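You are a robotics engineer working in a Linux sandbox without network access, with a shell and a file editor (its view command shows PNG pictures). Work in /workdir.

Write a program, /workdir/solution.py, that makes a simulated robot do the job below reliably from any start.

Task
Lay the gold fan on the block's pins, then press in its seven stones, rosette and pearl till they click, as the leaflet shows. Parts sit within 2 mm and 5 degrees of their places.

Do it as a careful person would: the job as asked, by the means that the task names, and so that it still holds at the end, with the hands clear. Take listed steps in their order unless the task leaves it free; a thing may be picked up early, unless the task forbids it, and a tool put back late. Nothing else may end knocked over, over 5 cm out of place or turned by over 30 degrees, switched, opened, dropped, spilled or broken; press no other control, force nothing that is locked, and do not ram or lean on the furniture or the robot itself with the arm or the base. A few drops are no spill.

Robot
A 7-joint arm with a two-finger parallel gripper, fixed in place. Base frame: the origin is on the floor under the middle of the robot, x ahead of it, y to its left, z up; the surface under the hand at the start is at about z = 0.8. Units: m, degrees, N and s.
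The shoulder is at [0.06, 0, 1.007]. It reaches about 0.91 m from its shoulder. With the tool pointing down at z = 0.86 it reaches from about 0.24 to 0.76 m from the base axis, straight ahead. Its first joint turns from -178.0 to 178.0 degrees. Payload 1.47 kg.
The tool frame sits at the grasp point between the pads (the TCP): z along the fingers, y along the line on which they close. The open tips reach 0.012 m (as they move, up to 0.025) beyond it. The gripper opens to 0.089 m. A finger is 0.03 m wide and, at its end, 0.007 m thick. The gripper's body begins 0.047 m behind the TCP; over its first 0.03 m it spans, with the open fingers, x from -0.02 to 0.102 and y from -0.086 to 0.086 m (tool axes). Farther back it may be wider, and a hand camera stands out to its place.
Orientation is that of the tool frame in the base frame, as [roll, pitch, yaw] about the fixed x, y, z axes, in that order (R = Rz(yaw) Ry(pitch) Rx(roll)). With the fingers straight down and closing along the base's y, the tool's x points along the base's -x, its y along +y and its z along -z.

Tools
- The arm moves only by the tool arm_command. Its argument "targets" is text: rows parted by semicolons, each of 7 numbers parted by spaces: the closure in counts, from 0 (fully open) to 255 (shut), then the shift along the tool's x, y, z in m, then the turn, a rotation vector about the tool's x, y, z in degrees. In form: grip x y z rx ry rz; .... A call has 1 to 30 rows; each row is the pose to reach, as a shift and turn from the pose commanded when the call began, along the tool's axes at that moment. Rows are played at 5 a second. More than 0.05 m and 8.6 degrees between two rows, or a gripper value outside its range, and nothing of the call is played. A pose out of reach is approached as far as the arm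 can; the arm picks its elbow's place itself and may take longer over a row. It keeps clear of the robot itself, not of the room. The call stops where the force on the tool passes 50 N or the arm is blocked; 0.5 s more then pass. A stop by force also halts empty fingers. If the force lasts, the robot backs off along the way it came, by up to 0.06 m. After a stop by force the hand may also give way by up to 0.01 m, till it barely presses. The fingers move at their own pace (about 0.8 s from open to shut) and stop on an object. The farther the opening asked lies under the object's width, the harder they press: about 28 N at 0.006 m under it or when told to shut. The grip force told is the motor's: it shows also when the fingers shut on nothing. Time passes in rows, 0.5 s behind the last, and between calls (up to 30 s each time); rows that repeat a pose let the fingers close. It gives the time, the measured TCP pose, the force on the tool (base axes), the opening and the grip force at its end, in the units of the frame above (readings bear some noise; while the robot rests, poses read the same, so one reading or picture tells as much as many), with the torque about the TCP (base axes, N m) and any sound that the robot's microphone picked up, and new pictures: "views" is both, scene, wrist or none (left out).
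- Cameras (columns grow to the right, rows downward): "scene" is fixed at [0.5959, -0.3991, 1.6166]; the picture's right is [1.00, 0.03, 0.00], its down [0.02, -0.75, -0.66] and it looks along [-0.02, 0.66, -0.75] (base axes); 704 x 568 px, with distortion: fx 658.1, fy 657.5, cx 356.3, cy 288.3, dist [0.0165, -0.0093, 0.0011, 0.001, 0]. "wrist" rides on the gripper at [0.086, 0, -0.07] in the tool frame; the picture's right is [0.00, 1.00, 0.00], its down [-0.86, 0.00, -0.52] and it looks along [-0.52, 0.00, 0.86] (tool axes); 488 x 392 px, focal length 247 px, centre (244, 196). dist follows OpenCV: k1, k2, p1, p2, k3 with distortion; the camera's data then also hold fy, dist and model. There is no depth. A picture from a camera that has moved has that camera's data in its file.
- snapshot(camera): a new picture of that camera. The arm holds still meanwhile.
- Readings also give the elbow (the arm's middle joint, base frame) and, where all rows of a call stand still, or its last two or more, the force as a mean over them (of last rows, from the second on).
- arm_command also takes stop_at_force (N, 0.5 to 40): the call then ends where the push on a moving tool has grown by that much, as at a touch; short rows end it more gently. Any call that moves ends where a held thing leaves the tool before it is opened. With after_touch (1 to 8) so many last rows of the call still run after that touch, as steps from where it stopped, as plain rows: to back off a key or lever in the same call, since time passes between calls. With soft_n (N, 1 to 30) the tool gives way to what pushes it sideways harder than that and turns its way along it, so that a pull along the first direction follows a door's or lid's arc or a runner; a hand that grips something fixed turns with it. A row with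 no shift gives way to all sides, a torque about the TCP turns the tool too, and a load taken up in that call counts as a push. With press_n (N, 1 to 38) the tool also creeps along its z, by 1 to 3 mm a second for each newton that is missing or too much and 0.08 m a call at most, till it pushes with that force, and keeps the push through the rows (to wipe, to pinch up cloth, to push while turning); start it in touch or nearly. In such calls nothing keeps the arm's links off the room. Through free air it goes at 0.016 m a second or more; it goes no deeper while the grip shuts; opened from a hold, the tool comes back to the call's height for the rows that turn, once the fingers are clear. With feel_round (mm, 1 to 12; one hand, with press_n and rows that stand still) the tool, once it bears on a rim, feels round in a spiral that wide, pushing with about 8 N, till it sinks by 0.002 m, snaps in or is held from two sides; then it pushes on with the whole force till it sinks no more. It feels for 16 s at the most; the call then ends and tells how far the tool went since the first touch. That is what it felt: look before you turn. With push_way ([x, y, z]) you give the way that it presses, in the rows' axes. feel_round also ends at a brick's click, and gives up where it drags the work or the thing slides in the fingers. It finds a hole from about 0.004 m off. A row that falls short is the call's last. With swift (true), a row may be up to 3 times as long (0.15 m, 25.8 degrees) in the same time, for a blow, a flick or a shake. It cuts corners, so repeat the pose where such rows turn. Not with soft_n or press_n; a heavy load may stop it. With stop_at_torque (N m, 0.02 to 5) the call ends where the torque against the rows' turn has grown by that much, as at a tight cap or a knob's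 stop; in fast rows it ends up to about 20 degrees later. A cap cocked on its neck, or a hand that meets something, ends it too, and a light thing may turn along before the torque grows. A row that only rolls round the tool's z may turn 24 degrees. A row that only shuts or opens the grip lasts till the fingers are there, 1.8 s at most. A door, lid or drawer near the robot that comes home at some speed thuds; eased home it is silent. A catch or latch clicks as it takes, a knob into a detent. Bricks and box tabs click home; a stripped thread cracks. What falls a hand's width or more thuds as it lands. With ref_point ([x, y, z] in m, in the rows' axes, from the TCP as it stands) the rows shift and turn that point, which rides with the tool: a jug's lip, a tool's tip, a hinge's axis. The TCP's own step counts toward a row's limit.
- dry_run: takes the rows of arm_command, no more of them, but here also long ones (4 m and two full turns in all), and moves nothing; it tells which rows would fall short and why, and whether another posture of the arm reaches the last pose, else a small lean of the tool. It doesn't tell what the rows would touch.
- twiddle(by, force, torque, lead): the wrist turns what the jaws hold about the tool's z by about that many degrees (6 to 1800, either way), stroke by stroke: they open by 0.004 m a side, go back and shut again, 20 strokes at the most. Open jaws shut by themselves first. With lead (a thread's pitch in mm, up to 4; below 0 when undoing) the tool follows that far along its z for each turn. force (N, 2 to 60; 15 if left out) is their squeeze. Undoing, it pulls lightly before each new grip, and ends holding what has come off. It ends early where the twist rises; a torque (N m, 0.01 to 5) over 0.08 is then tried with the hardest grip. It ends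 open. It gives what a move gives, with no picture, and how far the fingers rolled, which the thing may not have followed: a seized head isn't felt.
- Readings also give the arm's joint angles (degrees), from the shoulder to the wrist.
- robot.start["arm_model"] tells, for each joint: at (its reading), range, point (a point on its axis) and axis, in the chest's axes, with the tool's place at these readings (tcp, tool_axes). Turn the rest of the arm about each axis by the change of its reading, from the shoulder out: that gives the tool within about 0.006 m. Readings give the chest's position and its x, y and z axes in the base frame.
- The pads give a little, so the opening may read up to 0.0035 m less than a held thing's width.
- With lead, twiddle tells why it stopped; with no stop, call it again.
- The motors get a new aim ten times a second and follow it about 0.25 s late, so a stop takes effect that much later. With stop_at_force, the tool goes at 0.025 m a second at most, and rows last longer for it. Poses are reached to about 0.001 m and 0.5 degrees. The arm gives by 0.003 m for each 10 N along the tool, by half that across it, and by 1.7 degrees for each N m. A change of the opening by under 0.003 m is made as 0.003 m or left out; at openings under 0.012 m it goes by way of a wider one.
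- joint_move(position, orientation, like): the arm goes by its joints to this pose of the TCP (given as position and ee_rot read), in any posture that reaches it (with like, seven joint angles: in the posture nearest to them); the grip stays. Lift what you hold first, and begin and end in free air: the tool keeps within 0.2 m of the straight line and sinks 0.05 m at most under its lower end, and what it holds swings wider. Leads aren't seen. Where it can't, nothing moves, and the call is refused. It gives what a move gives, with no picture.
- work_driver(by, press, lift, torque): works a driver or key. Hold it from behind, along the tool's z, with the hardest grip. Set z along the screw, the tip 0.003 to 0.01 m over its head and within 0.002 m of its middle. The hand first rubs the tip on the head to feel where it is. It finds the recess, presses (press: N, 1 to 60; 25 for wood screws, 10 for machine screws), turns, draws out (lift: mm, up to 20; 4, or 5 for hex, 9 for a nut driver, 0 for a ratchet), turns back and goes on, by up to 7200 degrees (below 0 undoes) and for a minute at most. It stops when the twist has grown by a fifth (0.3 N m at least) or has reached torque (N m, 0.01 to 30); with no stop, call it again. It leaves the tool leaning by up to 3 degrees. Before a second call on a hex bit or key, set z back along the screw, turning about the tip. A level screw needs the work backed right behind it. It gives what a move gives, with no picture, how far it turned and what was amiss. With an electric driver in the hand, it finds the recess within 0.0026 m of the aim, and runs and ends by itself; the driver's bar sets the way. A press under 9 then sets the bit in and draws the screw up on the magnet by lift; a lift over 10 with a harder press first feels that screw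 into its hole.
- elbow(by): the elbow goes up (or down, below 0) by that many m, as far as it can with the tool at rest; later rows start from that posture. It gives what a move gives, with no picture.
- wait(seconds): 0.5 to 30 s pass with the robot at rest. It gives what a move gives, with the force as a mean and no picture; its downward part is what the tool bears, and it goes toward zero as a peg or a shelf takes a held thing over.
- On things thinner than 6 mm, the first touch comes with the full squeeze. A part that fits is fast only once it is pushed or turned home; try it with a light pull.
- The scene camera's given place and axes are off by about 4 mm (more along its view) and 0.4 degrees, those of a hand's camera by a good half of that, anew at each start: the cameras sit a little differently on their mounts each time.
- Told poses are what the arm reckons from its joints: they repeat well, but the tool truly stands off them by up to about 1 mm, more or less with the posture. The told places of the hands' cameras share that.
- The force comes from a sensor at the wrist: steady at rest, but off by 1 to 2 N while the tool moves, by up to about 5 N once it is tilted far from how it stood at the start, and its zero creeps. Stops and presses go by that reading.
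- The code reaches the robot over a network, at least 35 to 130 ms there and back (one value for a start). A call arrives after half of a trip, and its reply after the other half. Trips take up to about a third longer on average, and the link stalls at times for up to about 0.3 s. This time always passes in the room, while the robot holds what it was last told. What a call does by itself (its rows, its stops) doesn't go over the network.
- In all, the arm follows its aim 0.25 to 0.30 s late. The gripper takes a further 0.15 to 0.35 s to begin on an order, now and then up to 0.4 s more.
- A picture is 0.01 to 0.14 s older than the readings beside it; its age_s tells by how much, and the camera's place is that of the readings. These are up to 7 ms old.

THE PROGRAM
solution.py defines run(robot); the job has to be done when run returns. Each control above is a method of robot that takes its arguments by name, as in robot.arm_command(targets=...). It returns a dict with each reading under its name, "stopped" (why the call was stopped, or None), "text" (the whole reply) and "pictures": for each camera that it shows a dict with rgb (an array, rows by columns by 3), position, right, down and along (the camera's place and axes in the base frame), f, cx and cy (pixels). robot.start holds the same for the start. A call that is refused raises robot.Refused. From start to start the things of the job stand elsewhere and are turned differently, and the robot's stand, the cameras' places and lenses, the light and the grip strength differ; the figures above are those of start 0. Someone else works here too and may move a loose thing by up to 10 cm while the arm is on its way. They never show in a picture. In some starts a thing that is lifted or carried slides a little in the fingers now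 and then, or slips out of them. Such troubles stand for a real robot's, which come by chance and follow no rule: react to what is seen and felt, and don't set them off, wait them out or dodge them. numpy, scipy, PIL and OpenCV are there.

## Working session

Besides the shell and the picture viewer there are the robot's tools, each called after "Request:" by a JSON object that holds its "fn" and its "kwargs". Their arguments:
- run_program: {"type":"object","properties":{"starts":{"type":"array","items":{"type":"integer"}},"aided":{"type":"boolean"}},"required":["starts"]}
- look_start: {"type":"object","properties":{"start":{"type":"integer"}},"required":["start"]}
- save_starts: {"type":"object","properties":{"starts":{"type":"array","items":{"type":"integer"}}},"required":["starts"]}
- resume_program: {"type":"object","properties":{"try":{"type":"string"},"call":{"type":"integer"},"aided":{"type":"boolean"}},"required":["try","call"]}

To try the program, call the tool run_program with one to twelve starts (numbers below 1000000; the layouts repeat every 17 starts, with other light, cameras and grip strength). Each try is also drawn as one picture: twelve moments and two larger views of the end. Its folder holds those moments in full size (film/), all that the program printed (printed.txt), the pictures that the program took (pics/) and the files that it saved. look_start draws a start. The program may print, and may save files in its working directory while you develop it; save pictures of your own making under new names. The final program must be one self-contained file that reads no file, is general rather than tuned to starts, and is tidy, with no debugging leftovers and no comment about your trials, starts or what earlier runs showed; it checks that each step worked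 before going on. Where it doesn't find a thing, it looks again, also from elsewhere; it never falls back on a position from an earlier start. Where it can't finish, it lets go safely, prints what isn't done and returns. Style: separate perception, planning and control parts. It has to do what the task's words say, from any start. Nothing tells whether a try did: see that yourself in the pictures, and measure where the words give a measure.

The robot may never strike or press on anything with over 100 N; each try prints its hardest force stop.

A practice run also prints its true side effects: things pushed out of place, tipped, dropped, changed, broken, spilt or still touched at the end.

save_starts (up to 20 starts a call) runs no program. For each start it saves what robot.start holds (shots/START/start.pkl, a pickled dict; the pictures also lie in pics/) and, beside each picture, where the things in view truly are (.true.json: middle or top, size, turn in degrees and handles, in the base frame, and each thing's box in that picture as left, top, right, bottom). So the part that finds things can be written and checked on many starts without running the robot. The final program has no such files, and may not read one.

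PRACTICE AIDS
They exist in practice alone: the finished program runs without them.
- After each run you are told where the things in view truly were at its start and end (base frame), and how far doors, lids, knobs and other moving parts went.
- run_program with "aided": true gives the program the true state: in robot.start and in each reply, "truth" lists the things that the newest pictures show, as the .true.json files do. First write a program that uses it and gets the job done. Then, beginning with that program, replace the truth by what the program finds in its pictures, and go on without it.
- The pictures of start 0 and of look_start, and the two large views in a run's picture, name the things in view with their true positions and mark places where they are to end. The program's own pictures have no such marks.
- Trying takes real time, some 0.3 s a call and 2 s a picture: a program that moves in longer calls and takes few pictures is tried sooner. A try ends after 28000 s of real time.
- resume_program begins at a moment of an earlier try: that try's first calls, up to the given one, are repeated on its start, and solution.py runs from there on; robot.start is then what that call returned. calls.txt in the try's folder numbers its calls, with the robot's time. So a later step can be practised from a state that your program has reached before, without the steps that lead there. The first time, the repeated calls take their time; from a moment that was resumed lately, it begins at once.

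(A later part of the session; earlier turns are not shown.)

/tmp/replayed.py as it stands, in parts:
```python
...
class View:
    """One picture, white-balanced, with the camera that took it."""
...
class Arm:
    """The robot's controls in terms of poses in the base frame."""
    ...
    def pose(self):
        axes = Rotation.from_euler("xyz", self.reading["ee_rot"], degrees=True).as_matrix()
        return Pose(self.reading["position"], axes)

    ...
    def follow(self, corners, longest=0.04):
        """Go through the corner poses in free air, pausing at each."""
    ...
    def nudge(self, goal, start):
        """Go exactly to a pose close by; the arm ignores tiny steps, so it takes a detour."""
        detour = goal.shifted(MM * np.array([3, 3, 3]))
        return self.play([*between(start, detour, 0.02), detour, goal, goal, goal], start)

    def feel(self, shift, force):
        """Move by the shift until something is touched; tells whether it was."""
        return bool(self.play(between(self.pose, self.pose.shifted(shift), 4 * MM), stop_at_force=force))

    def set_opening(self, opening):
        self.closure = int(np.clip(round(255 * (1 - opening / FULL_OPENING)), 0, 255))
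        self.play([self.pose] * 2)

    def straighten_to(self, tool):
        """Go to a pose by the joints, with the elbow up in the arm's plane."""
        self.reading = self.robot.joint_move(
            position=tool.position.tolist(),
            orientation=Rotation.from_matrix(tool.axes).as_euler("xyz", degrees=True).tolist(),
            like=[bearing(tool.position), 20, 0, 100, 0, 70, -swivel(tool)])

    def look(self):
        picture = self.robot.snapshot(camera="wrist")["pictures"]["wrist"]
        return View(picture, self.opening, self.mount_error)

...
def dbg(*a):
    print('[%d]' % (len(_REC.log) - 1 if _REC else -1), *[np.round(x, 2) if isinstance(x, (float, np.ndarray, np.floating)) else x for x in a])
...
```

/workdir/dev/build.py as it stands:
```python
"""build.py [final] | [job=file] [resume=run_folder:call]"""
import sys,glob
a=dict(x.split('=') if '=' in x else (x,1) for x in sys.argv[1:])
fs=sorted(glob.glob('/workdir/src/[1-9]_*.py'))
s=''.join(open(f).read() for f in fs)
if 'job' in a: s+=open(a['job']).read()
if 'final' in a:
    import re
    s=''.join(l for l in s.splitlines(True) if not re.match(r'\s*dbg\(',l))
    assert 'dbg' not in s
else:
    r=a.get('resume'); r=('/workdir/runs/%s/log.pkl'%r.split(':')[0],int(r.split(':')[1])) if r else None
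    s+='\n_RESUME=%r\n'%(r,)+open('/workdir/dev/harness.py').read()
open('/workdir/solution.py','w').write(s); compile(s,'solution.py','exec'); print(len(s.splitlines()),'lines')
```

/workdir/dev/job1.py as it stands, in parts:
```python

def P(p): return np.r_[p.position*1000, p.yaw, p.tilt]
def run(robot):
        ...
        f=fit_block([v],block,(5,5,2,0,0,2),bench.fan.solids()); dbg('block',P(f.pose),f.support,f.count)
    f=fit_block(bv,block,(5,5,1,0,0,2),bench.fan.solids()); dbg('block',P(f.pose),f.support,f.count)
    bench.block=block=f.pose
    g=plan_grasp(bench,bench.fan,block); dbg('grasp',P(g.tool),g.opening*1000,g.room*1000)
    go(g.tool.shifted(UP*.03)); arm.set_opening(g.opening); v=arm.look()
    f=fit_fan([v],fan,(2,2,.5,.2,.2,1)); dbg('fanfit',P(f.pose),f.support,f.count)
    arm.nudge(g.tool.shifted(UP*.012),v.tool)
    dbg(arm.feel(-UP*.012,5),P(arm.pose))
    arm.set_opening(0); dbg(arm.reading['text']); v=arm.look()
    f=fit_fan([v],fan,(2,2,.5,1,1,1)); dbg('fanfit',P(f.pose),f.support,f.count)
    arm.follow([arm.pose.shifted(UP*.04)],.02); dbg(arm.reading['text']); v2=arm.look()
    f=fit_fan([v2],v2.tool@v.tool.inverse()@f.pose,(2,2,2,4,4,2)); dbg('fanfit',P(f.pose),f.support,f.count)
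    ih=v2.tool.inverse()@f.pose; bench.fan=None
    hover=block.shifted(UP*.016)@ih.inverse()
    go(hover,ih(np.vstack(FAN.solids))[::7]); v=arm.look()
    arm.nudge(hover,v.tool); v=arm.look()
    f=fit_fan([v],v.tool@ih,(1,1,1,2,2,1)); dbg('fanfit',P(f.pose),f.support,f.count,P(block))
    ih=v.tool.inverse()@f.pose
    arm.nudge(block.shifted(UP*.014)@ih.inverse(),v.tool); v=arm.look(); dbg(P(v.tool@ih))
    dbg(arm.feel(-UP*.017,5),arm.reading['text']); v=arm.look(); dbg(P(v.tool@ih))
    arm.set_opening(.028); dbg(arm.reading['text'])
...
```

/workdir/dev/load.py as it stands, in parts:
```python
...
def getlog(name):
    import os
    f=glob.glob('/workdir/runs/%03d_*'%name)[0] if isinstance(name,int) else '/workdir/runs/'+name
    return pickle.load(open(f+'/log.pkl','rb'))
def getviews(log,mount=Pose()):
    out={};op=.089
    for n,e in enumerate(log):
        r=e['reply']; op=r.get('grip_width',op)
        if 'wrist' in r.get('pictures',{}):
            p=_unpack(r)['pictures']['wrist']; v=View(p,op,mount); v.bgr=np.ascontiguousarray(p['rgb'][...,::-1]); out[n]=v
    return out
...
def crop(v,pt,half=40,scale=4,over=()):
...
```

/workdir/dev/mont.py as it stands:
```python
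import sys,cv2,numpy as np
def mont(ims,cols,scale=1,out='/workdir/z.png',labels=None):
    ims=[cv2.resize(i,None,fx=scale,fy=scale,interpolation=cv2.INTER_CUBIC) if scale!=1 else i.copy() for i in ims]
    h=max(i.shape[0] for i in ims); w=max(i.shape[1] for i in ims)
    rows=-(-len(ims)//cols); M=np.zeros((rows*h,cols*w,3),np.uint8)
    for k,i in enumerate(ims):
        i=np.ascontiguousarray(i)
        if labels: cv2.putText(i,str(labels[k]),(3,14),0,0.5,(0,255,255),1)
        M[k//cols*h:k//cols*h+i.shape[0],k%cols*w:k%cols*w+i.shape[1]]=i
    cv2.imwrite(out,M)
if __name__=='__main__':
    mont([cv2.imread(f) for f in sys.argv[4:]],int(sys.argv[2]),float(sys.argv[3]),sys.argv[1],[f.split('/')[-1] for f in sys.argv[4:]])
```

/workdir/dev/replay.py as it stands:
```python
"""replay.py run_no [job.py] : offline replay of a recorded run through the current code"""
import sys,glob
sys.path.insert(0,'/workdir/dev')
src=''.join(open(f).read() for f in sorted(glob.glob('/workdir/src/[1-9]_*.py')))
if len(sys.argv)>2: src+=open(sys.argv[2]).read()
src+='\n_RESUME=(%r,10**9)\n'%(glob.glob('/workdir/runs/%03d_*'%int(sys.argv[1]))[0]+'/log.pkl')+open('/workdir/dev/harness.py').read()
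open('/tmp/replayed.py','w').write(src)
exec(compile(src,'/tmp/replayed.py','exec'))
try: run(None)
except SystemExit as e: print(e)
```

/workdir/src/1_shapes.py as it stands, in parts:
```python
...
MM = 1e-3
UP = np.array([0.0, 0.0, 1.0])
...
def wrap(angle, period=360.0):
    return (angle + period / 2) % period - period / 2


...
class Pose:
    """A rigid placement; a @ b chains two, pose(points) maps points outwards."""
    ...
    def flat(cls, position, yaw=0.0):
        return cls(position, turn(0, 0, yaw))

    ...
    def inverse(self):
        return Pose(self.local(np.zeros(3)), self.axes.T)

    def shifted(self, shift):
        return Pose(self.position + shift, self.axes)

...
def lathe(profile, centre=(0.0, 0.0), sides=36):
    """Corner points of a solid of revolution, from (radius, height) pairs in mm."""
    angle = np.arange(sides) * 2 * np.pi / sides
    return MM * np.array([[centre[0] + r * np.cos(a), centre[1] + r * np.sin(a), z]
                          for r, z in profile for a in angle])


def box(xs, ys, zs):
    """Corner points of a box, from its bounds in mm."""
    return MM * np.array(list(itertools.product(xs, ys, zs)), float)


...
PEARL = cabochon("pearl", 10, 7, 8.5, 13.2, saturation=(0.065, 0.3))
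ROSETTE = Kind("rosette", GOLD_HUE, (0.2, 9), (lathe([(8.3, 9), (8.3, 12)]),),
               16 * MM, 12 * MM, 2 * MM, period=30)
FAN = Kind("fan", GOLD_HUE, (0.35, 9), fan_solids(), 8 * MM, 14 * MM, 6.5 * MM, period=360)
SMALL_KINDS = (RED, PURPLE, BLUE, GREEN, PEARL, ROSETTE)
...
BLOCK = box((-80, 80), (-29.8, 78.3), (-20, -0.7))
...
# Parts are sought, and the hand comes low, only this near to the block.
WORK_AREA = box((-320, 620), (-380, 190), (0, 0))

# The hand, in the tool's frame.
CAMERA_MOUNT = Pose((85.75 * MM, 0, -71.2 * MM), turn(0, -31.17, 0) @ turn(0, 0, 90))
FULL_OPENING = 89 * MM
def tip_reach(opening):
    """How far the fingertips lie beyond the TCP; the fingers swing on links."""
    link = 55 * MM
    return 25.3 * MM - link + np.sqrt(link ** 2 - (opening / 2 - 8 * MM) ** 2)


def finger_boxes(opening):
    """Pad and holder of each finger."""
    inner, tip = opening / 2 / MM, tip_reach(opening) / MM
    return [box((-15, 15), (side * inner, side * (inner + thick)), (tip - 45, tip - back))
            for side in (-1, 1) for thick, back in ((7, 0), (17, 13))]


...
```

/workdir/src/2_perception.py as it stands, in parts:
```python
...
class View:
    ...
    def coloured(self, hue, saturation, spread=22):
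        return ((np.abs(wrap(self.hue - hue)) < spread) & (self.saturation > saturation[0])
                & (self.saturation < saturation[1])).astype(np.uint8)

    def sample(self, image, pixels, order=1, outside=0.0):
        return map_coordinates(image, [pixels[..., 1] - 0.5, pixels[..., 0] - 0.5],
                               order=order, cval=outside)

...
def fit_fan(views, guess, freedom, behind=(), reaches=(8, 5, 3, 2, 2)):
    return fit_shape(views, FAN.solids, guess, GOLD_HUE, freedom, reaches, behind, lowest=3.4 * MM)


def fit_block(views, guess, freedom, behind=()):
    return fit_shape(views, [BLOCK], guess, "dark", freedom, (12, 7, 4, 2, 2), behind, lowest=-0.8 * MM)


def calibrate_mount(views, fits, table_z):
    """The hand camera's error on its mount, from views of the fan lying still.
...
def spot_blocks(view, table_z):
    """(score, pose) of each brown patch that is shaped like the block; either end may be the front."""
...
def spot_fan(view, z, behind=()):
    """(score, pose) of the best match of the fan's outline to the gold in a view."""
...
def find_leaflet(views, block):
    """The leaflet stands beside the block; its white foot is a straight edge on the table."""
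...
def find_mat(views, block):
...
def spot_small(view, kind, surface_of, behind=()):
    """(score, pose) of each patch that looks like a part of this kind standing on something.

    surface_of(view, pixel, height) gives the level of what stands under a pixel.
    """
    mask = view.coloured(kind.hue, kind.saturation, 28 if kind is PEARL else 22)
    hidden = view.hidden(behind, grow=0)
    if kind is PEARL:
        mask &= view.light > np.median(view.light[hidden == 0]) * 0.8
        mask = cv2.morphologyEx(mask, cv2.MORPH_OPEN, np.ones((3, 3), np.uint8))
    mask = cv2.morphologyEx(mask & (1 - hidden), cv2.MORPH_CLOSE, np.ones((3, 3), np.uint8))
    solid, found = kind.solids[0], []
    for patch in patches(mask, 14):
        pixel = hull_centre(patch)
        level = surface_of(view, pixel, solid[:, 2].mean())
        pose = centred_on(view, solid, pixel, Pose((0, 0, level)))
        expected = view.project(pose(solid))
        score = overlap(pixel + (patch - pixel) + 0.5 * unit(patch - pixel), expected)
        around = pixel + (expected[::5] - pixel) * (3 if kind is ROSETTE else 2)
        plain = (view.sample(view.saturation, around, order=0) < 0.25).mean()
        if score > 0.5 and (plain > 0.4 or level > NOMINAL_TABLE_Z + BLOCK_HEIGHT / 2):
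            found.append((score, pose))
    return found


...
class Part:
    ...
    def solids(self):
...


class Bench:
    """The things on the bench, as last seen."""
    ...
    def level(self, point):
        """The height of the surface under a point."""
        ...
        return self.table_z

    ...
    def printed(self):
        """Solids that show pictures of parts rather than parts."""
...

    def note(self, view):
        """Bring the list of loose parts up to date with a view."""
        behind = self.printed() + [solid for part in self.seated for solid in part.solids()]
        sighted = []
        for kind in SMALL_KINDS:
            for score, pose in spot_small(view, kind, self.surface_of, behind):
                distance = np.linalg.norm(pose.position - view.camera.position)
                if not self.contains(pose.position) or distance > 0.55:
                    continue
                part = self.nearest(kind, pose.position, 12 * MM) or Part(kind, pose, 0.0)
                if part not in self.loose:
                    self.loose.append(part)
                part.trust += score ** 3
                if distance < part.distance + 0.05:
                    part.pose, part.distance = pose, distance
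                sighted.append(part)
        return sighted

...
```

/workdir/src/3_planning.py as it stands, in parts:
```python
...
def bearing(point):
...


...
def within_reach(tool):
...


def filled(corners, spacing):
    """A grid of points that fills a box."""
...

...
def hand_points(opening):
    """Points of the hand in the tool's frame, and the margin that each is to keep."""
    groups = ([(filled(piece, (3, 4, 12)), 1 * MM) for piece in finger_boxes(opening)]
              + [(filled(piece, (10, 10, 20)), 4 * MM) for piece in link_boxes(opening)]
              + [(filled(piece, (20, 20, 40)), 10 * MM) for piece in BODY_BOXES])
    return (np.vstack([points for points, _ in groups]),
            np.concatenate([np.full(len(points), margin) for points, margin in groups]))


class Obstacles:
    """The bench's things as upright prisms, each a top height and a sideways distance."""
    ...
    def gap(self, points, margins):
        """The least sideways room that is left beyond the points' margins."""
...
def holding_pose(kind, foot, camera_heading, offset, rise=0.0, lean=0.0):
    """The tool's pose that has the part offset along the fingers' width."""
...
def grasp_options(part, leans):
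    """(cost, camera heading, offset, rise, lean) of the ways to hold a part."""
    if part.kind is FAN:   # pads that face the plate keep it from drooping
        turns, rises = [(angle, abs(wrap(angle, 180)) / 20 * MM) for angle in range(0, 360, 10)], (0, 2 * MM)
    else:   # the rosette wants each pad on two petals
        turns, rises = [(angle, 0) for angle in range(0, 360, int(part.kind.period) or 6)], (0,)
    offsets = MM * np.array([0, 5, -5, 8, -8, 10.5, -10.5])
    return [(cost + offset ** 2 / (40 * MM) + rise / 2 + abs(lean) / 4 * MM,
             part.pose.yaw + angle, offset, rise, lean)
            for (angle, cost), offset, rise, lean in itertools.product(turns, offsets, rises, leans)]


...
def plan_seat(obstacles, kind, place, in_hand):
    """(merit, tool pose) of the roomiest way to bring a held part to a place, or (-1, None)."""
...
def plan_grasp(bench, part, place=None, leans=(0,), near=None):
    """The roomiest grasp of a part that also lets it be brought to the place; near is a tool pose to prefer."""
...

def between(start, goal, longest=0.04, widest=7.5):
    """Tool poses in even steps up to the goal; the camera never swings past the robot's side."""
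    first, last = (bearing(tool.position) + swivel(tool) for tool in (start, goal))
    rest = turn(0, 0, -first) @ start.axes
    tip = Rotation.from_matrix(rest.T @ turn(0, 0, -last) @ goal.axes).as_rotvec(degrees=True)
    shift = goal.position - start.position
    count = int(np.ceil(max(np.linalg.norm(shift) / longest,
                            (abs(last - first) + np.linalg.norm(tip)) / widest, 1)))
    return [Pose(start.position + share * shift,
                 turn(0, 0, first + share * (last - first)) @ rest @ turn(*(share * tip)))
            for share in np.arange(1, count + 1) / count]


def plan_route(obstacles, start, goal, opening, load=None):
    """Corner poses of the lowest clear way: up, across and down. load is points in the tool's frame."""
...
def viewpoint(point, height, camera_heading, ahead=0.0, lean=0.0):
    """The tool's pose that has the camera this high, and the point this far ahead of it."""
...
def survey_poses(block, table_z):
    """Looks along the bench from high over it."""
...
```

Request:
{"fn": "run_program", "kwargs": {"starts": [0]}}

```text
start 0: the program ran to its end; ended at 62 s after 39 calls; force stops 0; side effects: none; picture: runs/008_start0/film.png
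truly, at the start (base frame, m): fan setting middle [0.453, 0.337, 0.807], turned 142.0 degrees; green stone middle [0.533, 0.274, 0.807], turned 145.0 degrees; blue stone middle [0.71, 0.008, 0.809], turned 30.0 degrees; purple stone middle [0.526, 0.164, 0.808], turned 24.0 degrees; red stone middle [0.547, 0.24, 0.808], turned 131.0 degrees; purple stone middle [0.668, 0.07, 0.811], turned 106.0 degrees; blue stone middle [0.702, 0.145, 0.81], turned 46.0 degrees; green stone middle [0.734, -0.03, 0.807], turned -108.0 degrees; rosette middle [0.727, 0.081, 0.809], turned 105.0 degrees; pearl middle [0.663, 0.16, 0.81], turned -28.0 degrees
truly, at the end (base frame, m): fan setting middle [0.453, 0.338, 0.807], turned 141.0 degrees; green stone middle [0.533, 0.274, 0.807], turned 145.0 degrees; blue stone middle [0.71, 0.008, 0.809], turned 30.0 degrees; purple stone middle [0.526, 0.164, 0.808], turned 24.0 degrees; red stone middle [0.547, 0.24, 0.808], turned 131.0 degrees; purple stone middle [0.668, 0.07, 0.811], turned 106.0 degrees; blue stone middle [0.702, 0.145, 0.81], turned 46.0 degrees; green stone middle [0.734, -0.03, 0.807], turned -108.0 degrees; rosette middle [0.727, 0.081, 0.809], turned 105.0 degrees; pearl middle [0.663, 0.16, 0.81], turned -28.0 degrees; leaflet middle [0.83, 0.229, 0.933], turned -45.0 degrees
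truly, parts that move: left low cupboard door turns from 0 (shut) to 108 (open) degrees: 0 at the start, 0 to 0 on the way, 0 at the end
2 800.   142.21   0.33] 0.28
[14] block [527.42 370.4  819.54 -44.94   0.  ] 0.95 445
[17] block [527.36 370.46 820.12 -44.92   0.  ] 0.85 402
[17] block [527.38 370.4  819.77 -44.92   0.  ] 0.89 839
[17] grasp [467.86 355.82 833.8  -37.79   0.  ] 21.0 2.5
[21] fanfit [467.65 355.72 800.13 142.18   0.42] 0.97 203
[23] True [468.1  356.7  836.6  -37.7    0.36]
[24] time: 45.2
position: [0.4686, 0.3567, 0.8375]
ee_rot: [-179.7, 0.2, -37.7]
wrist_force: [0.8, 0.3, 2.2]
mean force: [0.22, -0.08, 1.53]
ft_torque: [0.02, -0.01, 0.0]
grip_width: 0.0
gripper_force: 22.5
joint angles: [42.2, 22.4, -1.2, 110.0, 1.0, 47.4, 78.0]
elbow: [0.1799, 0.1069, 1.258]
joints allow a turn about the tool's z of: [130.0, -290.0]
chest position: [-0.0002, 0.0001, 1.007]
chest axes: [[1.0, 0.0, 0.0], [0.0, 1.0, 0.0], [0.0, 0.0, 1.0]]
[25] fanfit [468.56 356.64 800.06 141.37   0.51] 0.99 166
[26] time: 46.7
position: [0.4678, 0.3559, 0.8759]
ee_rot: [-179.8, 0.3, -37.7]
wrist_force: [0.2, 0.1, -0.3]
ft_torque: [-0.02, 0.03, 0.0]
grip_width: 0.0
gripper_force: 22.6
joint angles: [42.1, 18.9, -1.2, 108.1, 0.9, 52.8, 78.1]
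elbow: [0.1679, 0.096, 1.267]
joints allow a turn about the tool's z of: [100.0, -290.0]
chest position: [-0.0002, 0.0001, 1.007]
chest axes: [[1.0, 0.0, 0.0], [0.0, 1.0, 0.0], [0.0, 0.0, 1.0]]
[27] fanfit [466.07 357.85 837.35 139.98   5.71] 0.14 18
[32] fanfit [527.66 370.51 836.01 -44.95   1.19] 0.07 9 [527.38 370.4  819.77 -44.92   0.  ]
[34] [526.77 370.93 833.37 -44.93   0.3 ]
[35] False time: 58.8
position: [0.5231, 0.3687, 0.8552]
ee_rot: [174.1, -2.4, 137.7]
wrist_force: [-0.1, -0.1, 0.0]
ft_torque: [0.01, -0.02, 0.02]
grip_width: 0.0
gripper_force: 22.5
joint angles: [14.5, 28.9, 26.5, 102.0, -12.4, 46.9, -92.0]
elbow: [0.2311, 0.068, 1.241]
joints allow a turn about the tool's z of: [310.0, -110.0]
chest position: [-0.0002, 0.0001, 1.007]
chest axes: [[1.0, 0.0, 0.0], [0.0, 1.0, 0.0], [0.0, 0.0, 1.0]]
[36] [526.64 370.68 816.37 -44.91   0.33]
[37] time: 60.5
position: [0.5231, 0.3687, 0.8555]
ee_rot: [174.1, -2.4, 137.7]
wrist_force: [0.0, -0.1, -0.1]
mean force: [0.0, -0.07, -0.08]
ft_torque: [0.02, -0.01, 0.01]
grip_width: 0.0282
gripper_force: 0.1
joint angles: [14.5, 28.9, 26.5, 102.0, -12.4, 46.8, -92.0]
elbow: [0.2311, 0.068, 1.241]
joints allow a turn about the tool's z of: [310.0, -110.0]
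chest position: [-0.0002, 0.0001, 1.007]
chest axes: [[1.0, 0.0, 0.0], [0.0, 1.0, 0.0], [0.0, 0.0, 1.0]]
[39] fanfit [526.64 371.14 819.81 -44.1    0.69] 0.01 2
```

```bash
cd /workdir/dev; python3 - <<'E'
from load import *
L=getlog(8); V=getviews(L); print(list(V))
for n in (22,23): print(L[n]['kw'],L[n]['reply']['text'][:700])
mont([crop(V[n],(.4678,.3558,.81),80,4) for n in (21,25,27)],3,1)
E
```

```text
[0, 2, 4, 6, 8, 10, 12, 14, 17, 21, 25, 27, 30, 32, 34, 36, 39]
{'targets': '195 -0.00048 -0.00463 0.01480 0.19635 -0.12510 0.21031; 195 -0.00048 -0.00463 0.01480 0.19635 -0.12510 0.21031; 195 -0.00104 -0.00044 0.01781 0.19635 -0.12510 0.21031; 195 -0.00104 -0.00044 0.01781 0.19635 -0.12510 0.21031; 195 -0.00104 -0.00044 0.01781 0.19635 -0.12510 0.21031'} time: 42.0
position: [0.4681, 0.3562, 0.8455]
ee_rot: [-179.8, 0.3, -37.7]
wrist_force: [0.2, 0.1, -0.2]
mean force: [0.09, 0.06, -0.36]
ft_torque: [-0.01, 0.03, 0.01]
grip_width: 0.0208
gripper_force: 0.1
joint angles: [42.2, 21.6, -1.3, 109.7, 1.1, 48.5, 77.9]
elbow: [0.177, 0.104, 1.2599]
joints allow a turn about the tool's z of: [130.0, -290.0]
chest position: [-0.0002, 0.0001, 1.007]
chest axes: [[1.0, 0.0, 0.0], [0.0, 1.0, 0.0], [0.0, 0.0, 1.0]]
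{'targets': '195 0.00002 0.00001 0.00300 0.00000 0.00000 0.00000; 195 0.00003 0.00002 0.00600 0.00000 0.00000 0.00000; 195 0.00005 0.00003 0.00900 0.00000 0.00000 0.00000; 195 0.00006 0.00004 0.01200 0.00000 0.00000 0.00000', 'stop_at_force': 5} time: 43.8
position: [0.4681, 0.3567, 0.8366]
ee_rot: [-179.8, 0.3, -37.7]
wrist_force: [0.0, 0.0, 0.4]
ft_torque: [-0.01, 0.03, 0.01]
grip_width: 0.0208
gripper_force: 0.1
joint angles: [42.1, 22.5, -1.2, 110.1, 1.1, 47.3, 77.9]
elbow: [0.1799, 0.1069, 1.258]
joints allow a turn about the tool's z of: [130.0, -290.0]
chest position: [-0.0002, 0.0001, 1.007]
chest axes: [[1.0, 0.0, 0.0], [0.0, 1.0, 0.0], [0.0, 0.0, 1.0]]
stopped in row 4: the force on the tool changed by as much as was asked; the commanded pose now lies on the row's line, as far along as the tool got
```

View /workdir/z.png

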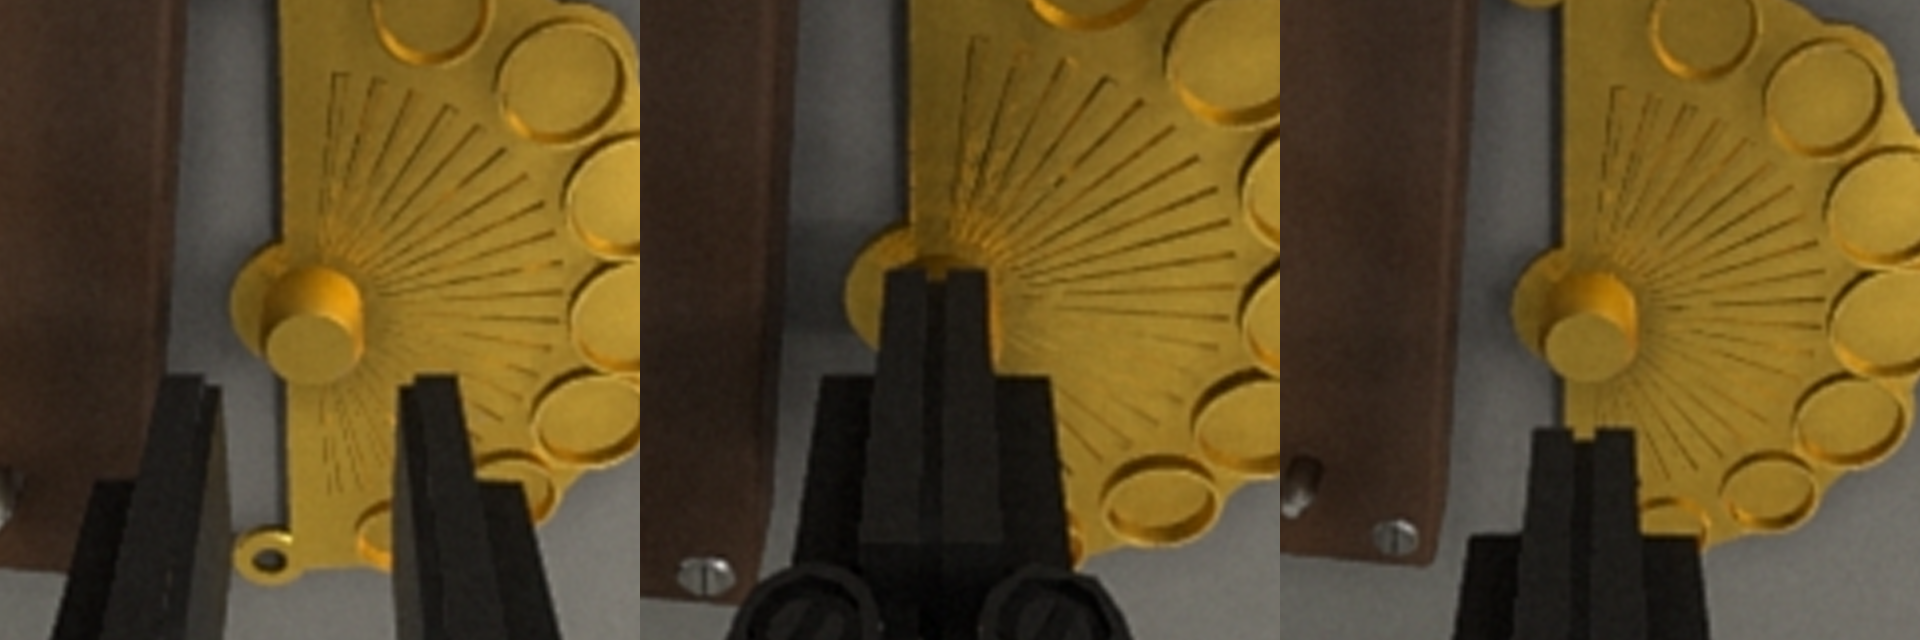

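```bash
cd /workdir; python3 - <<'E'
s=open('src/3_planning.py').read()
s=s.replace('''    groups = ([(filled(piece, (3, 4, 12)), 1 * MM) for piece in finger_boxes(opening)]
              + [''','''    section = [(0, 24), (0, 12), (0, 0), (3.5, 0), *np.linspace((7, 0), (17, 13), 7), (19, 25)]
    fingers = np.array([(x * MM, side * (opening / 2 + out * MM), tip_reach(opening) - back * MM)
                        for x in range(-15, 16, 3) for side in (-1, 1) for out, back in section])
    groups = ([(fingers, 1 * MM)]
              + [''')
s=s.replace("for angle in range(0, 360, 10)], (0, 2 * MM)","for angle in range(0, 360, 10)], (0,)")
open('src/3_planning.py','w').write(s)
s=open('src/1_shapes.py').read()
s=s.replace("14 * MM, 6.5 * MM, period=360","14 * MM, 5.3 * MM, period=360")
open('src/1_shapes.py','w').write(s)
s=open('dev/job1.py').read()
s=s.replace("arm.reading['text']","R(arm)").replace("def P(p)","def R(a): r=a.reading; return 'z %.1f F %s w %.1f gf %.1f %s %s'%(r['position'][2]*1000,r['wrist_force'],r['grip_width']*1000,r['gripper_force'],r['stopped'],[l for l in r['text'].split('\\n') if 'sound' in l or 'click' in l or 'felt' in l or 'hear' in l])\ndef P(p)")
s=s.replace("ih=v2.tool.inverse()@f.pose;","ih=v2.tool.inverse()@f.pose; assert f.support>.6;")
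open('dev/job1.py','w').write(s)
E
time python3 dev/replay.py 7 dev/job1.py | tail -2; python3 dev/build.py job=dev/job1.py
```

```text
                                                       ^^^^^^
AttributeError: 'NoneType' object has no attribute 'tool'
1070 lines
real	0m4.375s
user	0m4.566s
sys	0m0.136s
```

Request:
{"fn": "run_program", "kwargs": {"starts": [0]}}

```text
start 0: the program ran to its end; ended at 31 s after 17 calls; force stops 0; side effects: none; picture: runs/009_start0/film.png
truly, at the start (base frame, m): fan setting middle [0.453, 0.337, 0.807], turned 142.0 degrees; green stone middle [0.533, 0.274, 0.807], turned 145.0 degrees; blue stone middle [0.71, 0.008, 0.809], turned 30.0 degrees; purple stone middle [0.526, 0.164, 0.808], turned 24.0 degrees; red stone middle [0.547, 0.24, 0.808], turned 131.0 degrees; purple stone middle [0.668, 0.07, 0.811], turned 106.0 degrees; blue stone middle [0.702, 0.145, 0.81], turned 46.0 degrees; green stone middle [0.734, -0.03, 0.807], turned -108.0 degrees; rosette middle [0.727, 0.081, 0.809], turned 105.0 degrees; pearl middle [0.663, 0.16, 0.81], turned -28.0 degrees
truly, at the end (base frame, m): fan setting middle [0.453, 0.337, 0.807], turned 142.0 degrees; green stone middle [0.533, 0.274, 0.807], turned 145.0 degrees; blue stone middle [0.71, 0.008, 0.809], turned 30.0 degrees; purple stone middle [0.526, 0.164, 0.808], turned 24.0 degrees; red stone middle [0.547, 0.24, 0.808], turned 131.0 degrees; purple stone middle [0.668, 0.07, 0.811], turned 106.0 degrees; blue stone middle [0.702, 0.145, 0.81], turned 46.0 degrees; green stone middle [0.734, -0.03, 0.807], turned -108.0 degrees; rosette middle [0.727, 0.081, 0.809], turned 105.0 degrees; pearl middle [0.663, 0.16, 0.81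], turned -28.0 degrees; leaflet middle [0.83, 0.229, 0.933], turned -45.0 degrees
[0] block [529.58 369.99 820.   -45.12   0.  ]
[6] block [533.76 374.02 820.   -45.02   0.  ]
[6] [774.26 150.65 800.   -45.02   0.  ] [649.01 136.11 803.   -44.97   0.  ]
[6] fan 0.94 [468.64 354.19 800.   141.     0.  ]
[6] red stone [549.02 236.35 800.     0.     0.  ] 1.49
[6] purple stone [526.99 161.15 800.     0.     0.  ] 1.48
[6] green stone [534.35 270.42 800.     0.     0.  ] 1.33
[6] pearl [663.75 156.76 803.     0.     0.  ] 1.88
[6] purple stone [668.37  66.52 803.     0.     0.  ] 1.34
[6] blue stone [710.31   3.71 800.     0.     0.  ] 1.36
[6] blue stone [702.49 141.7  803.     0.     0.  ] 1.35
[6] green stone [734.81 -32.84 800.     0.     0.  ] 0.96
[6] green stone [916.16 -97.43 800.     0.     0.  ] 0.16
[8] fanfit [468.67 353.26 800.3  142.19   0.23] 0.99 273
[10] fanfit [465.34 355.53 799.89 142.13   0.77] 1.0 241
[12] fanfit [468.   358.67 799.61 142.26   0.17] 1.0 238
[12] mount [ 1.84 -1.88 -1.24] [ 0.01 -0.1  -0.09] [467.9  355.91 800.   142.21   0.29] 0.33
[14] block [527.59 370.29 819.48 -44.87   0.  ] 0.95 439
[17] block [527.23 370.52 819.98 -44.89   0.  ] 0.85 401
[17] block [527.46 370.36 819.62 -44.89   0.  ] 0.87 814
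Traceback (most recent call last):
  File "solution.py", line 1067, in run
    try: _run(_REC)
         ~~~~^^^^^^
  File "solution.py", line 999, in run
    g=plan_grasp(bench,bench.fan,block); dbg('grasp',P(g.tool),g.opening*1000,g.room*1000)
                                                       ^^^^^^
AttributeError: 'NoneType' object has no attribute 'tool'
```

```bash
cd /workdir/dev; python3 - <<'E'
from load import *
ims=[]
L=getlog(8); V=getviews(L)
def add(v,pt):
    ims.append(crop(v,pt,24,6)); b=v.bgr
    g=np.clip(v.chroma@np.array([np.cos(np.radians(-77)),np.sin(np.radians(-77))])*4+60,0,255).astype(np.uint8)
    v.bgr=cv2.merge([g,g,g]); ims.append(crop(v,pt,24,6)); v.bgr=b
for n in (4,6): add(V[n],(.727,.081,.809))
for i in range(17):
    d=pickle.load(open(f'../shots/{i}/start.pkl','rb')); p=d['pictures']['wrist']; v=View(p,.089); v.bgr=np.ascontiguousarray(p['rgb'][...,::-1])
    for t in json.load(open(f'../shots/{i}/pics/000_wrist.true.json'))['things']:
        if t['name']=='rosette': add(v,t['centre'])
mont(ims[:24],6,1)
E
```

```text
(no output)
```

View /workdir/z.png

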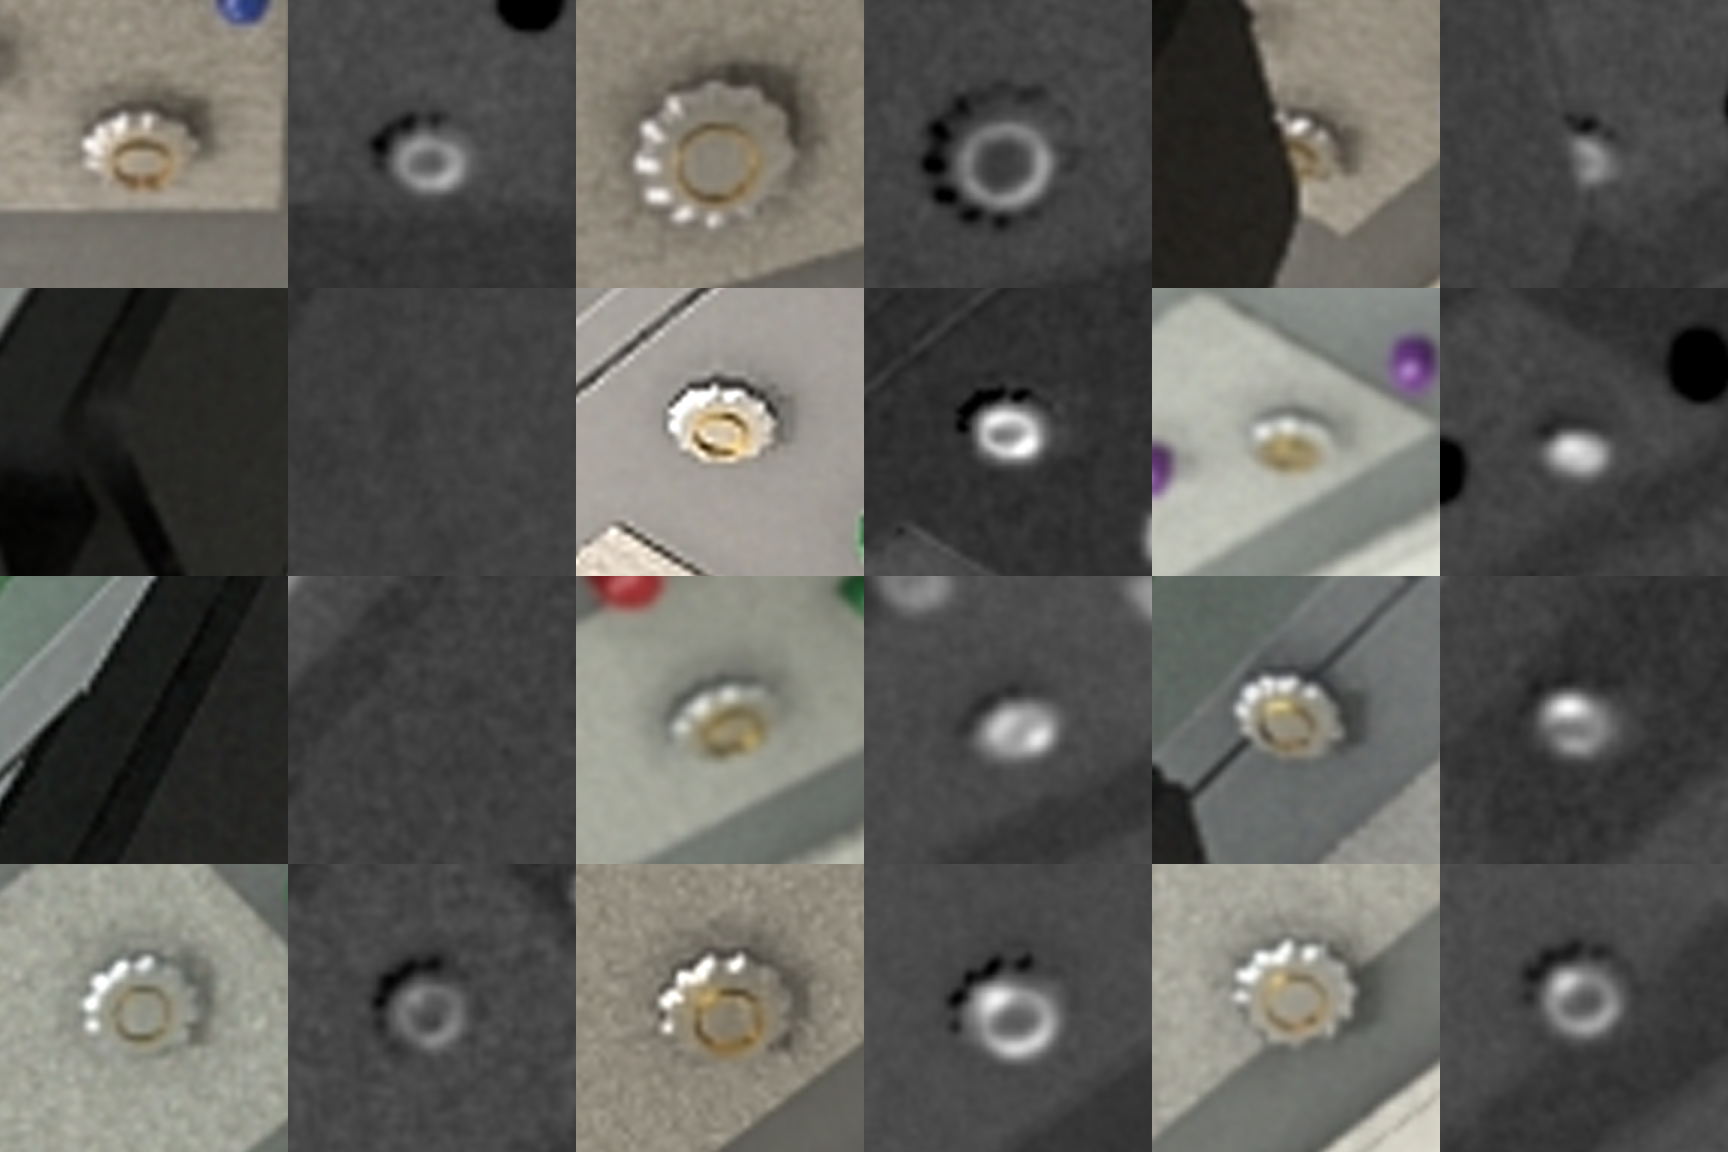

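```bash
cd /workdir; python3 - <<'E'
s=open('src/2_perception.py').read()
s=s.replace('''    def sample(self, image''','''    def tinted(self, hue, least):
        """The mask of thin marks that differ from their surroundings by this hue."""
        levels = np.clip(self.chroma + 128.5, 0, 255).astype(np.uint8)
        tint = self.chroma + 128 - np.dstack([cv2.medianBlur(levels[..., c].copy(), 35) for c in (0, 1)])
        off = wrap(np.degrees(np.arctan2(tint[..., 1], tint[..., 0])) - hue)
        return ((np.abs(off) < 28) & (np.linalg.norm(tint, axis=2) > least)).astype(np.uint8)

    def sample(self, image''')
s=s.replace('''    mask = view.coloured(kind.hue, kind.saturation, 28 if kind is PEARL else 22)
''','''    mask = view.coloured(kind.hue, kind.saturation, 28 if kind is PEARL else 22)
    if kind is ROSETTE:
        mask = view.tinted(kind.hue, 9)
''')
open('src/2_perception.py','w').write(s)
s=open('src/3_planning.py').read()
s=s.replace('''def between(''','''def plan_spot(bench, part, in_hand):
    """(place, tool pose) of the nearest level, open spot where the held part can be gripped afresh."""
    obstacles = Obstacles(bench, without=part)
    around = np.vstack([lathe([(radius, 1)], sides=16) for radius in (0, 12, 22, 32, 42)])
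    footprint = around
    if part.kind is FAN:
        footprint = np.vstack([around, np.vstack(FAN.solids)[::5] * (1.1, 1.1, 0) + UP * MM])
    spots = bench.block(filled(SPARE_AREA, (10, 10, 1)))
    for spot in sorted(spots, key=lambda spot: np.linalg.norm((spot - part.pose.position)[:2])):
        place = Pose.flat((*spot[:2], bench.level(spot)), part.pose.yaw)
        upright = holding_pose(part.kind, place.position, bearing(spot), -0.03).shifted(UP * 0.08)
        points = place(footprint)
        if (np.linalg.norm((spot - part.pose.position)[:2]) > 15 * MM and within_reach(upright)
                and place.position[2] < bench.block.position[2]
                and all(bench.level(point) == place.position[2] for point in points[32:48])
                and obstacles.gap(points, np.zeros(len(points))) > 0):
            tool = plan_seat(obstacles, part.kind, place, in_hand)[1]
            if tool:
                return place, tool
    return None


def between(''')
open('src/3_planning.py','w').write(s)
s=open('src/1_shapes.py').read()
s=s.replace('''WORK_AREA = box((-320, 620), (-380, 190), (0, 0))
''','''WORK_AREA = box((-320, 620), (-380, 190), (0, 0))
# Parts may be put down in the strip before the block and the leaflet.
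SPARE_AREA = box((-160, 360), (-120, -50), (0, 0))
''')
open('src/1_shapes.py','w').write(s)
E
cat > dev/job2.py <<'E'

def R(a): r=a.reading; return 'z %.1f F %s w %.1f gf %.1f %s %s'%(r['position'][2]*1000,r['wrist_force'],r['grip_width']*1000,r['gripper_force'],(r['stopped'] or '')[:40],{k:v for k,v in r.items() if k not in KEYS})
KEYS={'position','ee_rot','wrist_force','ft_torque','grip_width','gripper_force','joint angles','elbow','time','stopped','text','pictures','mean force','chest position','chest axes',"joints allow a turn about the tool's z of"}
def P(p): return np.r_[p.position*1000, p.yaw, p.tilt]
def Q(p): return np.r_[p.position*1000, Rotation.from_matrix(p.axes).as_euler('xyz',degrees=True)]
def run(robot):
    arm=Arm(robot); tz=0.8
    views=[View(robot.start['pictures']['scene']),View(robot.start['pictures']['wrist'],arm.opening)]
    block=max([b for v in views for b in spot_blocks(v,tz)],key=lambda b:b[0])[1]
    if abs(wrap(block.yaw+90-bearing(block.position)))>90: block=block@Pose.flat(2*BLOCK.mean(0)*(1,1,0),180)
    views=[]
    for k,t in enumerate(survey_poses(block,tz)):
        arm.straighten_to(t) if k==0 else arm.follow([t])
        views.append(arm.look())
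    bl=max([b for v in views for b in spot_blocks(v,tz)],key=lambda b:b[0])[1]
    block=fit_block(views[:2],bl,(10,10,0,0,0,3)).pose
    if abs(wrap(block.yaw+90-bearing(block.position)))>90: block=block@Pose.flat(2*BLOCK.mean(0)*(1,1,0),180)
    bench=Bench(block,tz); bench.leaflet=find_leaflet(views,block)
    s,fan=max([spot_fan(v,tz,bench.printed()) for v in views],key=lambda b:b[0])
    bench.fan=Part(FAN,fan)
    def go(goal,load=None,without=None):
        r=plan_route(Obstacles(bench,without),arm.pose,goal,arm.opening,load); arm.follow(r)
    cv=[];fits=[]
    c=fan((0,.025,0))
    for sw in (100,0,-100):
        go(viewpoint(c,.17,bearing(c)+sw,.06)); v=arm.look(); cv.append(v)
        f=fit_fan([v],spot_fan(v,tz,bench.printed())[1],(5,5,3,1,1,3)); fits.append(f)
    m,fan,sl=calibrate_mount(cv,fits,tz); dbg('mount',m.position*1000,Rotation.from_matrix(m.axes).as_rotvec(degrees=True),P(fan),sl*1000)
    arm.mount_error=m; bench.fan.pose=fan
    for v in views: v.camera=v.told@m
    bench.mat=find_mat(views,block)
    for v in views: bench.note(v)
    for p in bench.loose: dbg(p.kind.name,P(p.pose),p.trust)
    go(viewpoint(block((0,.02,0)),.17,block.yaw,.07)); v=arm.look()
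    f=fit_block([v],block,(5,5,1,0,0,2),bench.fan.solids()); dbg('block',P(f.pose),f.support,f.count)
    bench.block=block=f.pose
    for rnd in range(2):
        g=plan_grasp(bench,bench.fan,block); direct=g is not None
        g=g or plan_grasp(bench,bench.fan); dbg('grasp',direct,P(g.tool),g.opening*1000,g.room*1000)
        go(g.tool.shifted(UP*.03)); arm.set_opening(g.opening); v=arm.look()
        f=fit_fan([v],bench.fan.pose,(2,2,.5,.2,.2,1)); dbg('fanfit',P(f.pose),f.support,f.count)
        bench.fan.pose=fan=Pose.flat((*f.pose.position[:2],tz),f.pose.yaw)
        g=plan_grasp(bench,bench.fan,block if direct else None,near=v.tool)
        arm.nudge(g.tool.shifted(UP*.012),v.tool)
        dbg(arm.feel(-UP*.012,5),P(arm.pose))
        arm.set_opening(0); dbg(R(arm)); v=arm.look()
        f=fit_fan([v],fan,(2,2,.5,1,1,1)); dbg('fanfit',Q(f.pose),f.support,f.count)
        arm.follow([arm.pose.shifted(UP*.03)],.02); dbg(R(arm)); v2=arm.look()
        f=fit_fan([v2],v2.tool@v.tool.inverse()@f.pose,(2,2,2,4,4,2)); dbg('fanfit',Q(f.pose),f.support,f.count)
        assert f.support>.6
        ih=v2.tool.inverse()@f.pose
        if direct: break
        place,tool=plan_spot(bench,bench.fan,ih); bench.fan=None
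        go(tool.shifted(UP*.008),ih(np.vstack(FAN.solids))[::7]); dbg(arm.feel(-UP*.011,3),R(arm))
        arm.set_opening(.026); bench.fan=Part(FAN,place); arm.follow([arm.pose.shifted(UP*.03)],.02)
    bench.fan=None
    hover=block.shifted(UP*.016)@ih.inverse()
    go(hover,ih(np.vstack(FAN.solids))[::7]); v=arm.look()
    arm.nudge(hover,v.tool); v=arm.look()
    f=fit_fan([v],v.tool@ih,(1,1,1,2,2,1)); dbg('fanfit',Q(f.pose),f.support,f.count,P(block))
    ih=v.tool.inverse()@f.pose
    arm.nudge(block.shifted(UP*.014)@ih.inverse(),v.tool); v=arm.look(); dbg(Q(v.tool@ih))
    dbg(arm.feel(-UP*.017,5),R(arm)); v=arm.look(); dbg(Q(v.tool@ih))
    arm.set_opening(.028); dbg(R(arm))
    arm.follow([arm.pose.shifted(UP*.05)],.02); v=arm.look()
    f=fit_fan([v],block,(2,2,2,2,2,2)); dbg('fanfit',Q(f.pose),f.support,f.count)
    bench.fan=Part(FAN,f.pose)
    more(arm,bench,go)
def more(arm,bench,go): pass
E
python3 dev/build.py job=dev/job2.py
```

```text
1111 lines
```

Request:
{"fn": "run_program", "kwargs": {"starts": [0]}}

```text
start 0: the program ran to its end; ended at 24 s after 14 calls; force stops 0; side effects: none; picture: runs/010_start0/film.png
truly, at the start (base frame, m): fan setting middle [0.453, 0.337, 0.807], turned 142.0 degrees; green stone middle [0.533, 0.274, 0.807], turned 145.0 degrees; blue stone middle [0.71, 0.008, 0.809], turned 30.0 degrees; purple stone middle [0.526, 0.164, 0.808], turned 24.0 degrees; red stone middle [0.547, 0.24, 0.808], turned 131.0 degrees; purple stone middle [0.668, 0.07, 0.811], turned 106.0 degrees; blue stone middle [0.702, 0.145, 0.81], turned 46.0 degrees; green stone middle [0.734, -0.03, 0.807], turned -108.0 degrees; rosette middle [0.727, 0.081, 0.809], turned 105.0 degrees; pearl middle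 [0.663, 0.16, 0.81], turned -28.0 degrees
truly, at the end (base frame, m): fan setting middle [0.453, 0.337, 0.807], turned 142.0 degrees; green stone middle [0.533, 0.274, 0.807], turned 145.0 degrees; blue stone middle [0.71, 0.008, 0.809], turned 30.0 degrees; purple stone middle [0.526, 0.164, 0.808], turned 24.0 degrees; red stone middle [0.547, 0.24, 0.808], turned 131.0 degrees; purple stone middle [0.668, 0.07, 0.811], turned 106.0 degrees; blue stone middle [0.702, 0.145, 0.81], turned 46.0 degrees; green stone middle [0.734, -0.03, 0.807], turned -108.0 degrees; rosette middle [0.727, 0.081, 0.809], turned 105.0 degrees; pearl middle [0.663, 0.16, 0.81], turned -28.0 degrees; leaflet middle [0.83, 0.229, 0.933], turned -45.0 degrees; clamp nut middle [0.276, 0.679, 0.877], turned -45.0 degrees; pouring funnel middle [0.209, 0.636, 0.893], turned -45.0 degrees
[12] mount [ 1.71 -1.93 -1.19] [-0.02 -0.09 -0.08] [467.89 355.81 800.   142.19   0.38] 0.33
[12] red stone [548.28 238.49 800.     0.     0.  ] 1.59
[12] purple stone [526.33 163.59 800.     0.     0.  ] 1.43
[12] green stone [533.39 272.37 800.     0.     0.  ] 1.45
[12] pearl [663.74 159.13 803.     0.     0.  ] 1.93
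[12] purple stone [668.45  68.9  803.     0.     0.  ] 1.27
[12] blue stone [710.65   6.24 800.     0.     0.  ] 1.36
[12] blue stone [702.4  144.13 803.     0.     0.  ] 1.27
[12] green stone [735.62 -30.86 800.     0.     0.  ] 1.03
[12] rosette [728.29  80.54 803.     0.     0.  ] 1.04
[12] rosette [468.77 354.38 800.     0.     0.  ] 0.18
[14] block [527.37 370.37 819.62 -44.88   0.  ] 0.93 433
Traceback (most recent call last):
  File "solution.py", line 1108, in run
    try: _run(_REC)
         ~~~~^^^^^^
  File "solution.py", line 1032, in run
    g=g or plan_grasp(bench,bench.fan); dbg('grasp',direct,P(g.tool),g.opening*1000,g.room*1000)
                                                             ^^^^^^
AttributeError: 'NoneType' object has no attribute 'tool'
```

```bash
cd /workdir; python3 - <<'E'
s=open('src/2_perception.py').read()
s=s.replace('''            for score, pose in spot_small(view, kind, self.surface_of, behind):''','''            gold = self.fan.solids() if self.fan and kind is ROSETTE else []
            for score, pose in spot_small(view, kind, self.surface_of, behind + gold):''')
open('src/2_perception.py','w').write(s)
E
python3 dev/replay.py 10 dev/job2.py | tail -3; python3 dev/build.py job=dev/job2.py resume=010_start0:14; tail -3 runs/010_start0/calls.txt | cut -c1-200
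```

```text
[14] block [527.37 370.37 819.62 -44.88   0.  ] 0.93 433
[14] grasp False [467.89 355.81 830.6   42.19   0.  ] 28.0 5.93
log ended
1112 lines
12 20.9 s snapshot
13 24.4 s arm_command
14 24.5 s snapshot
```

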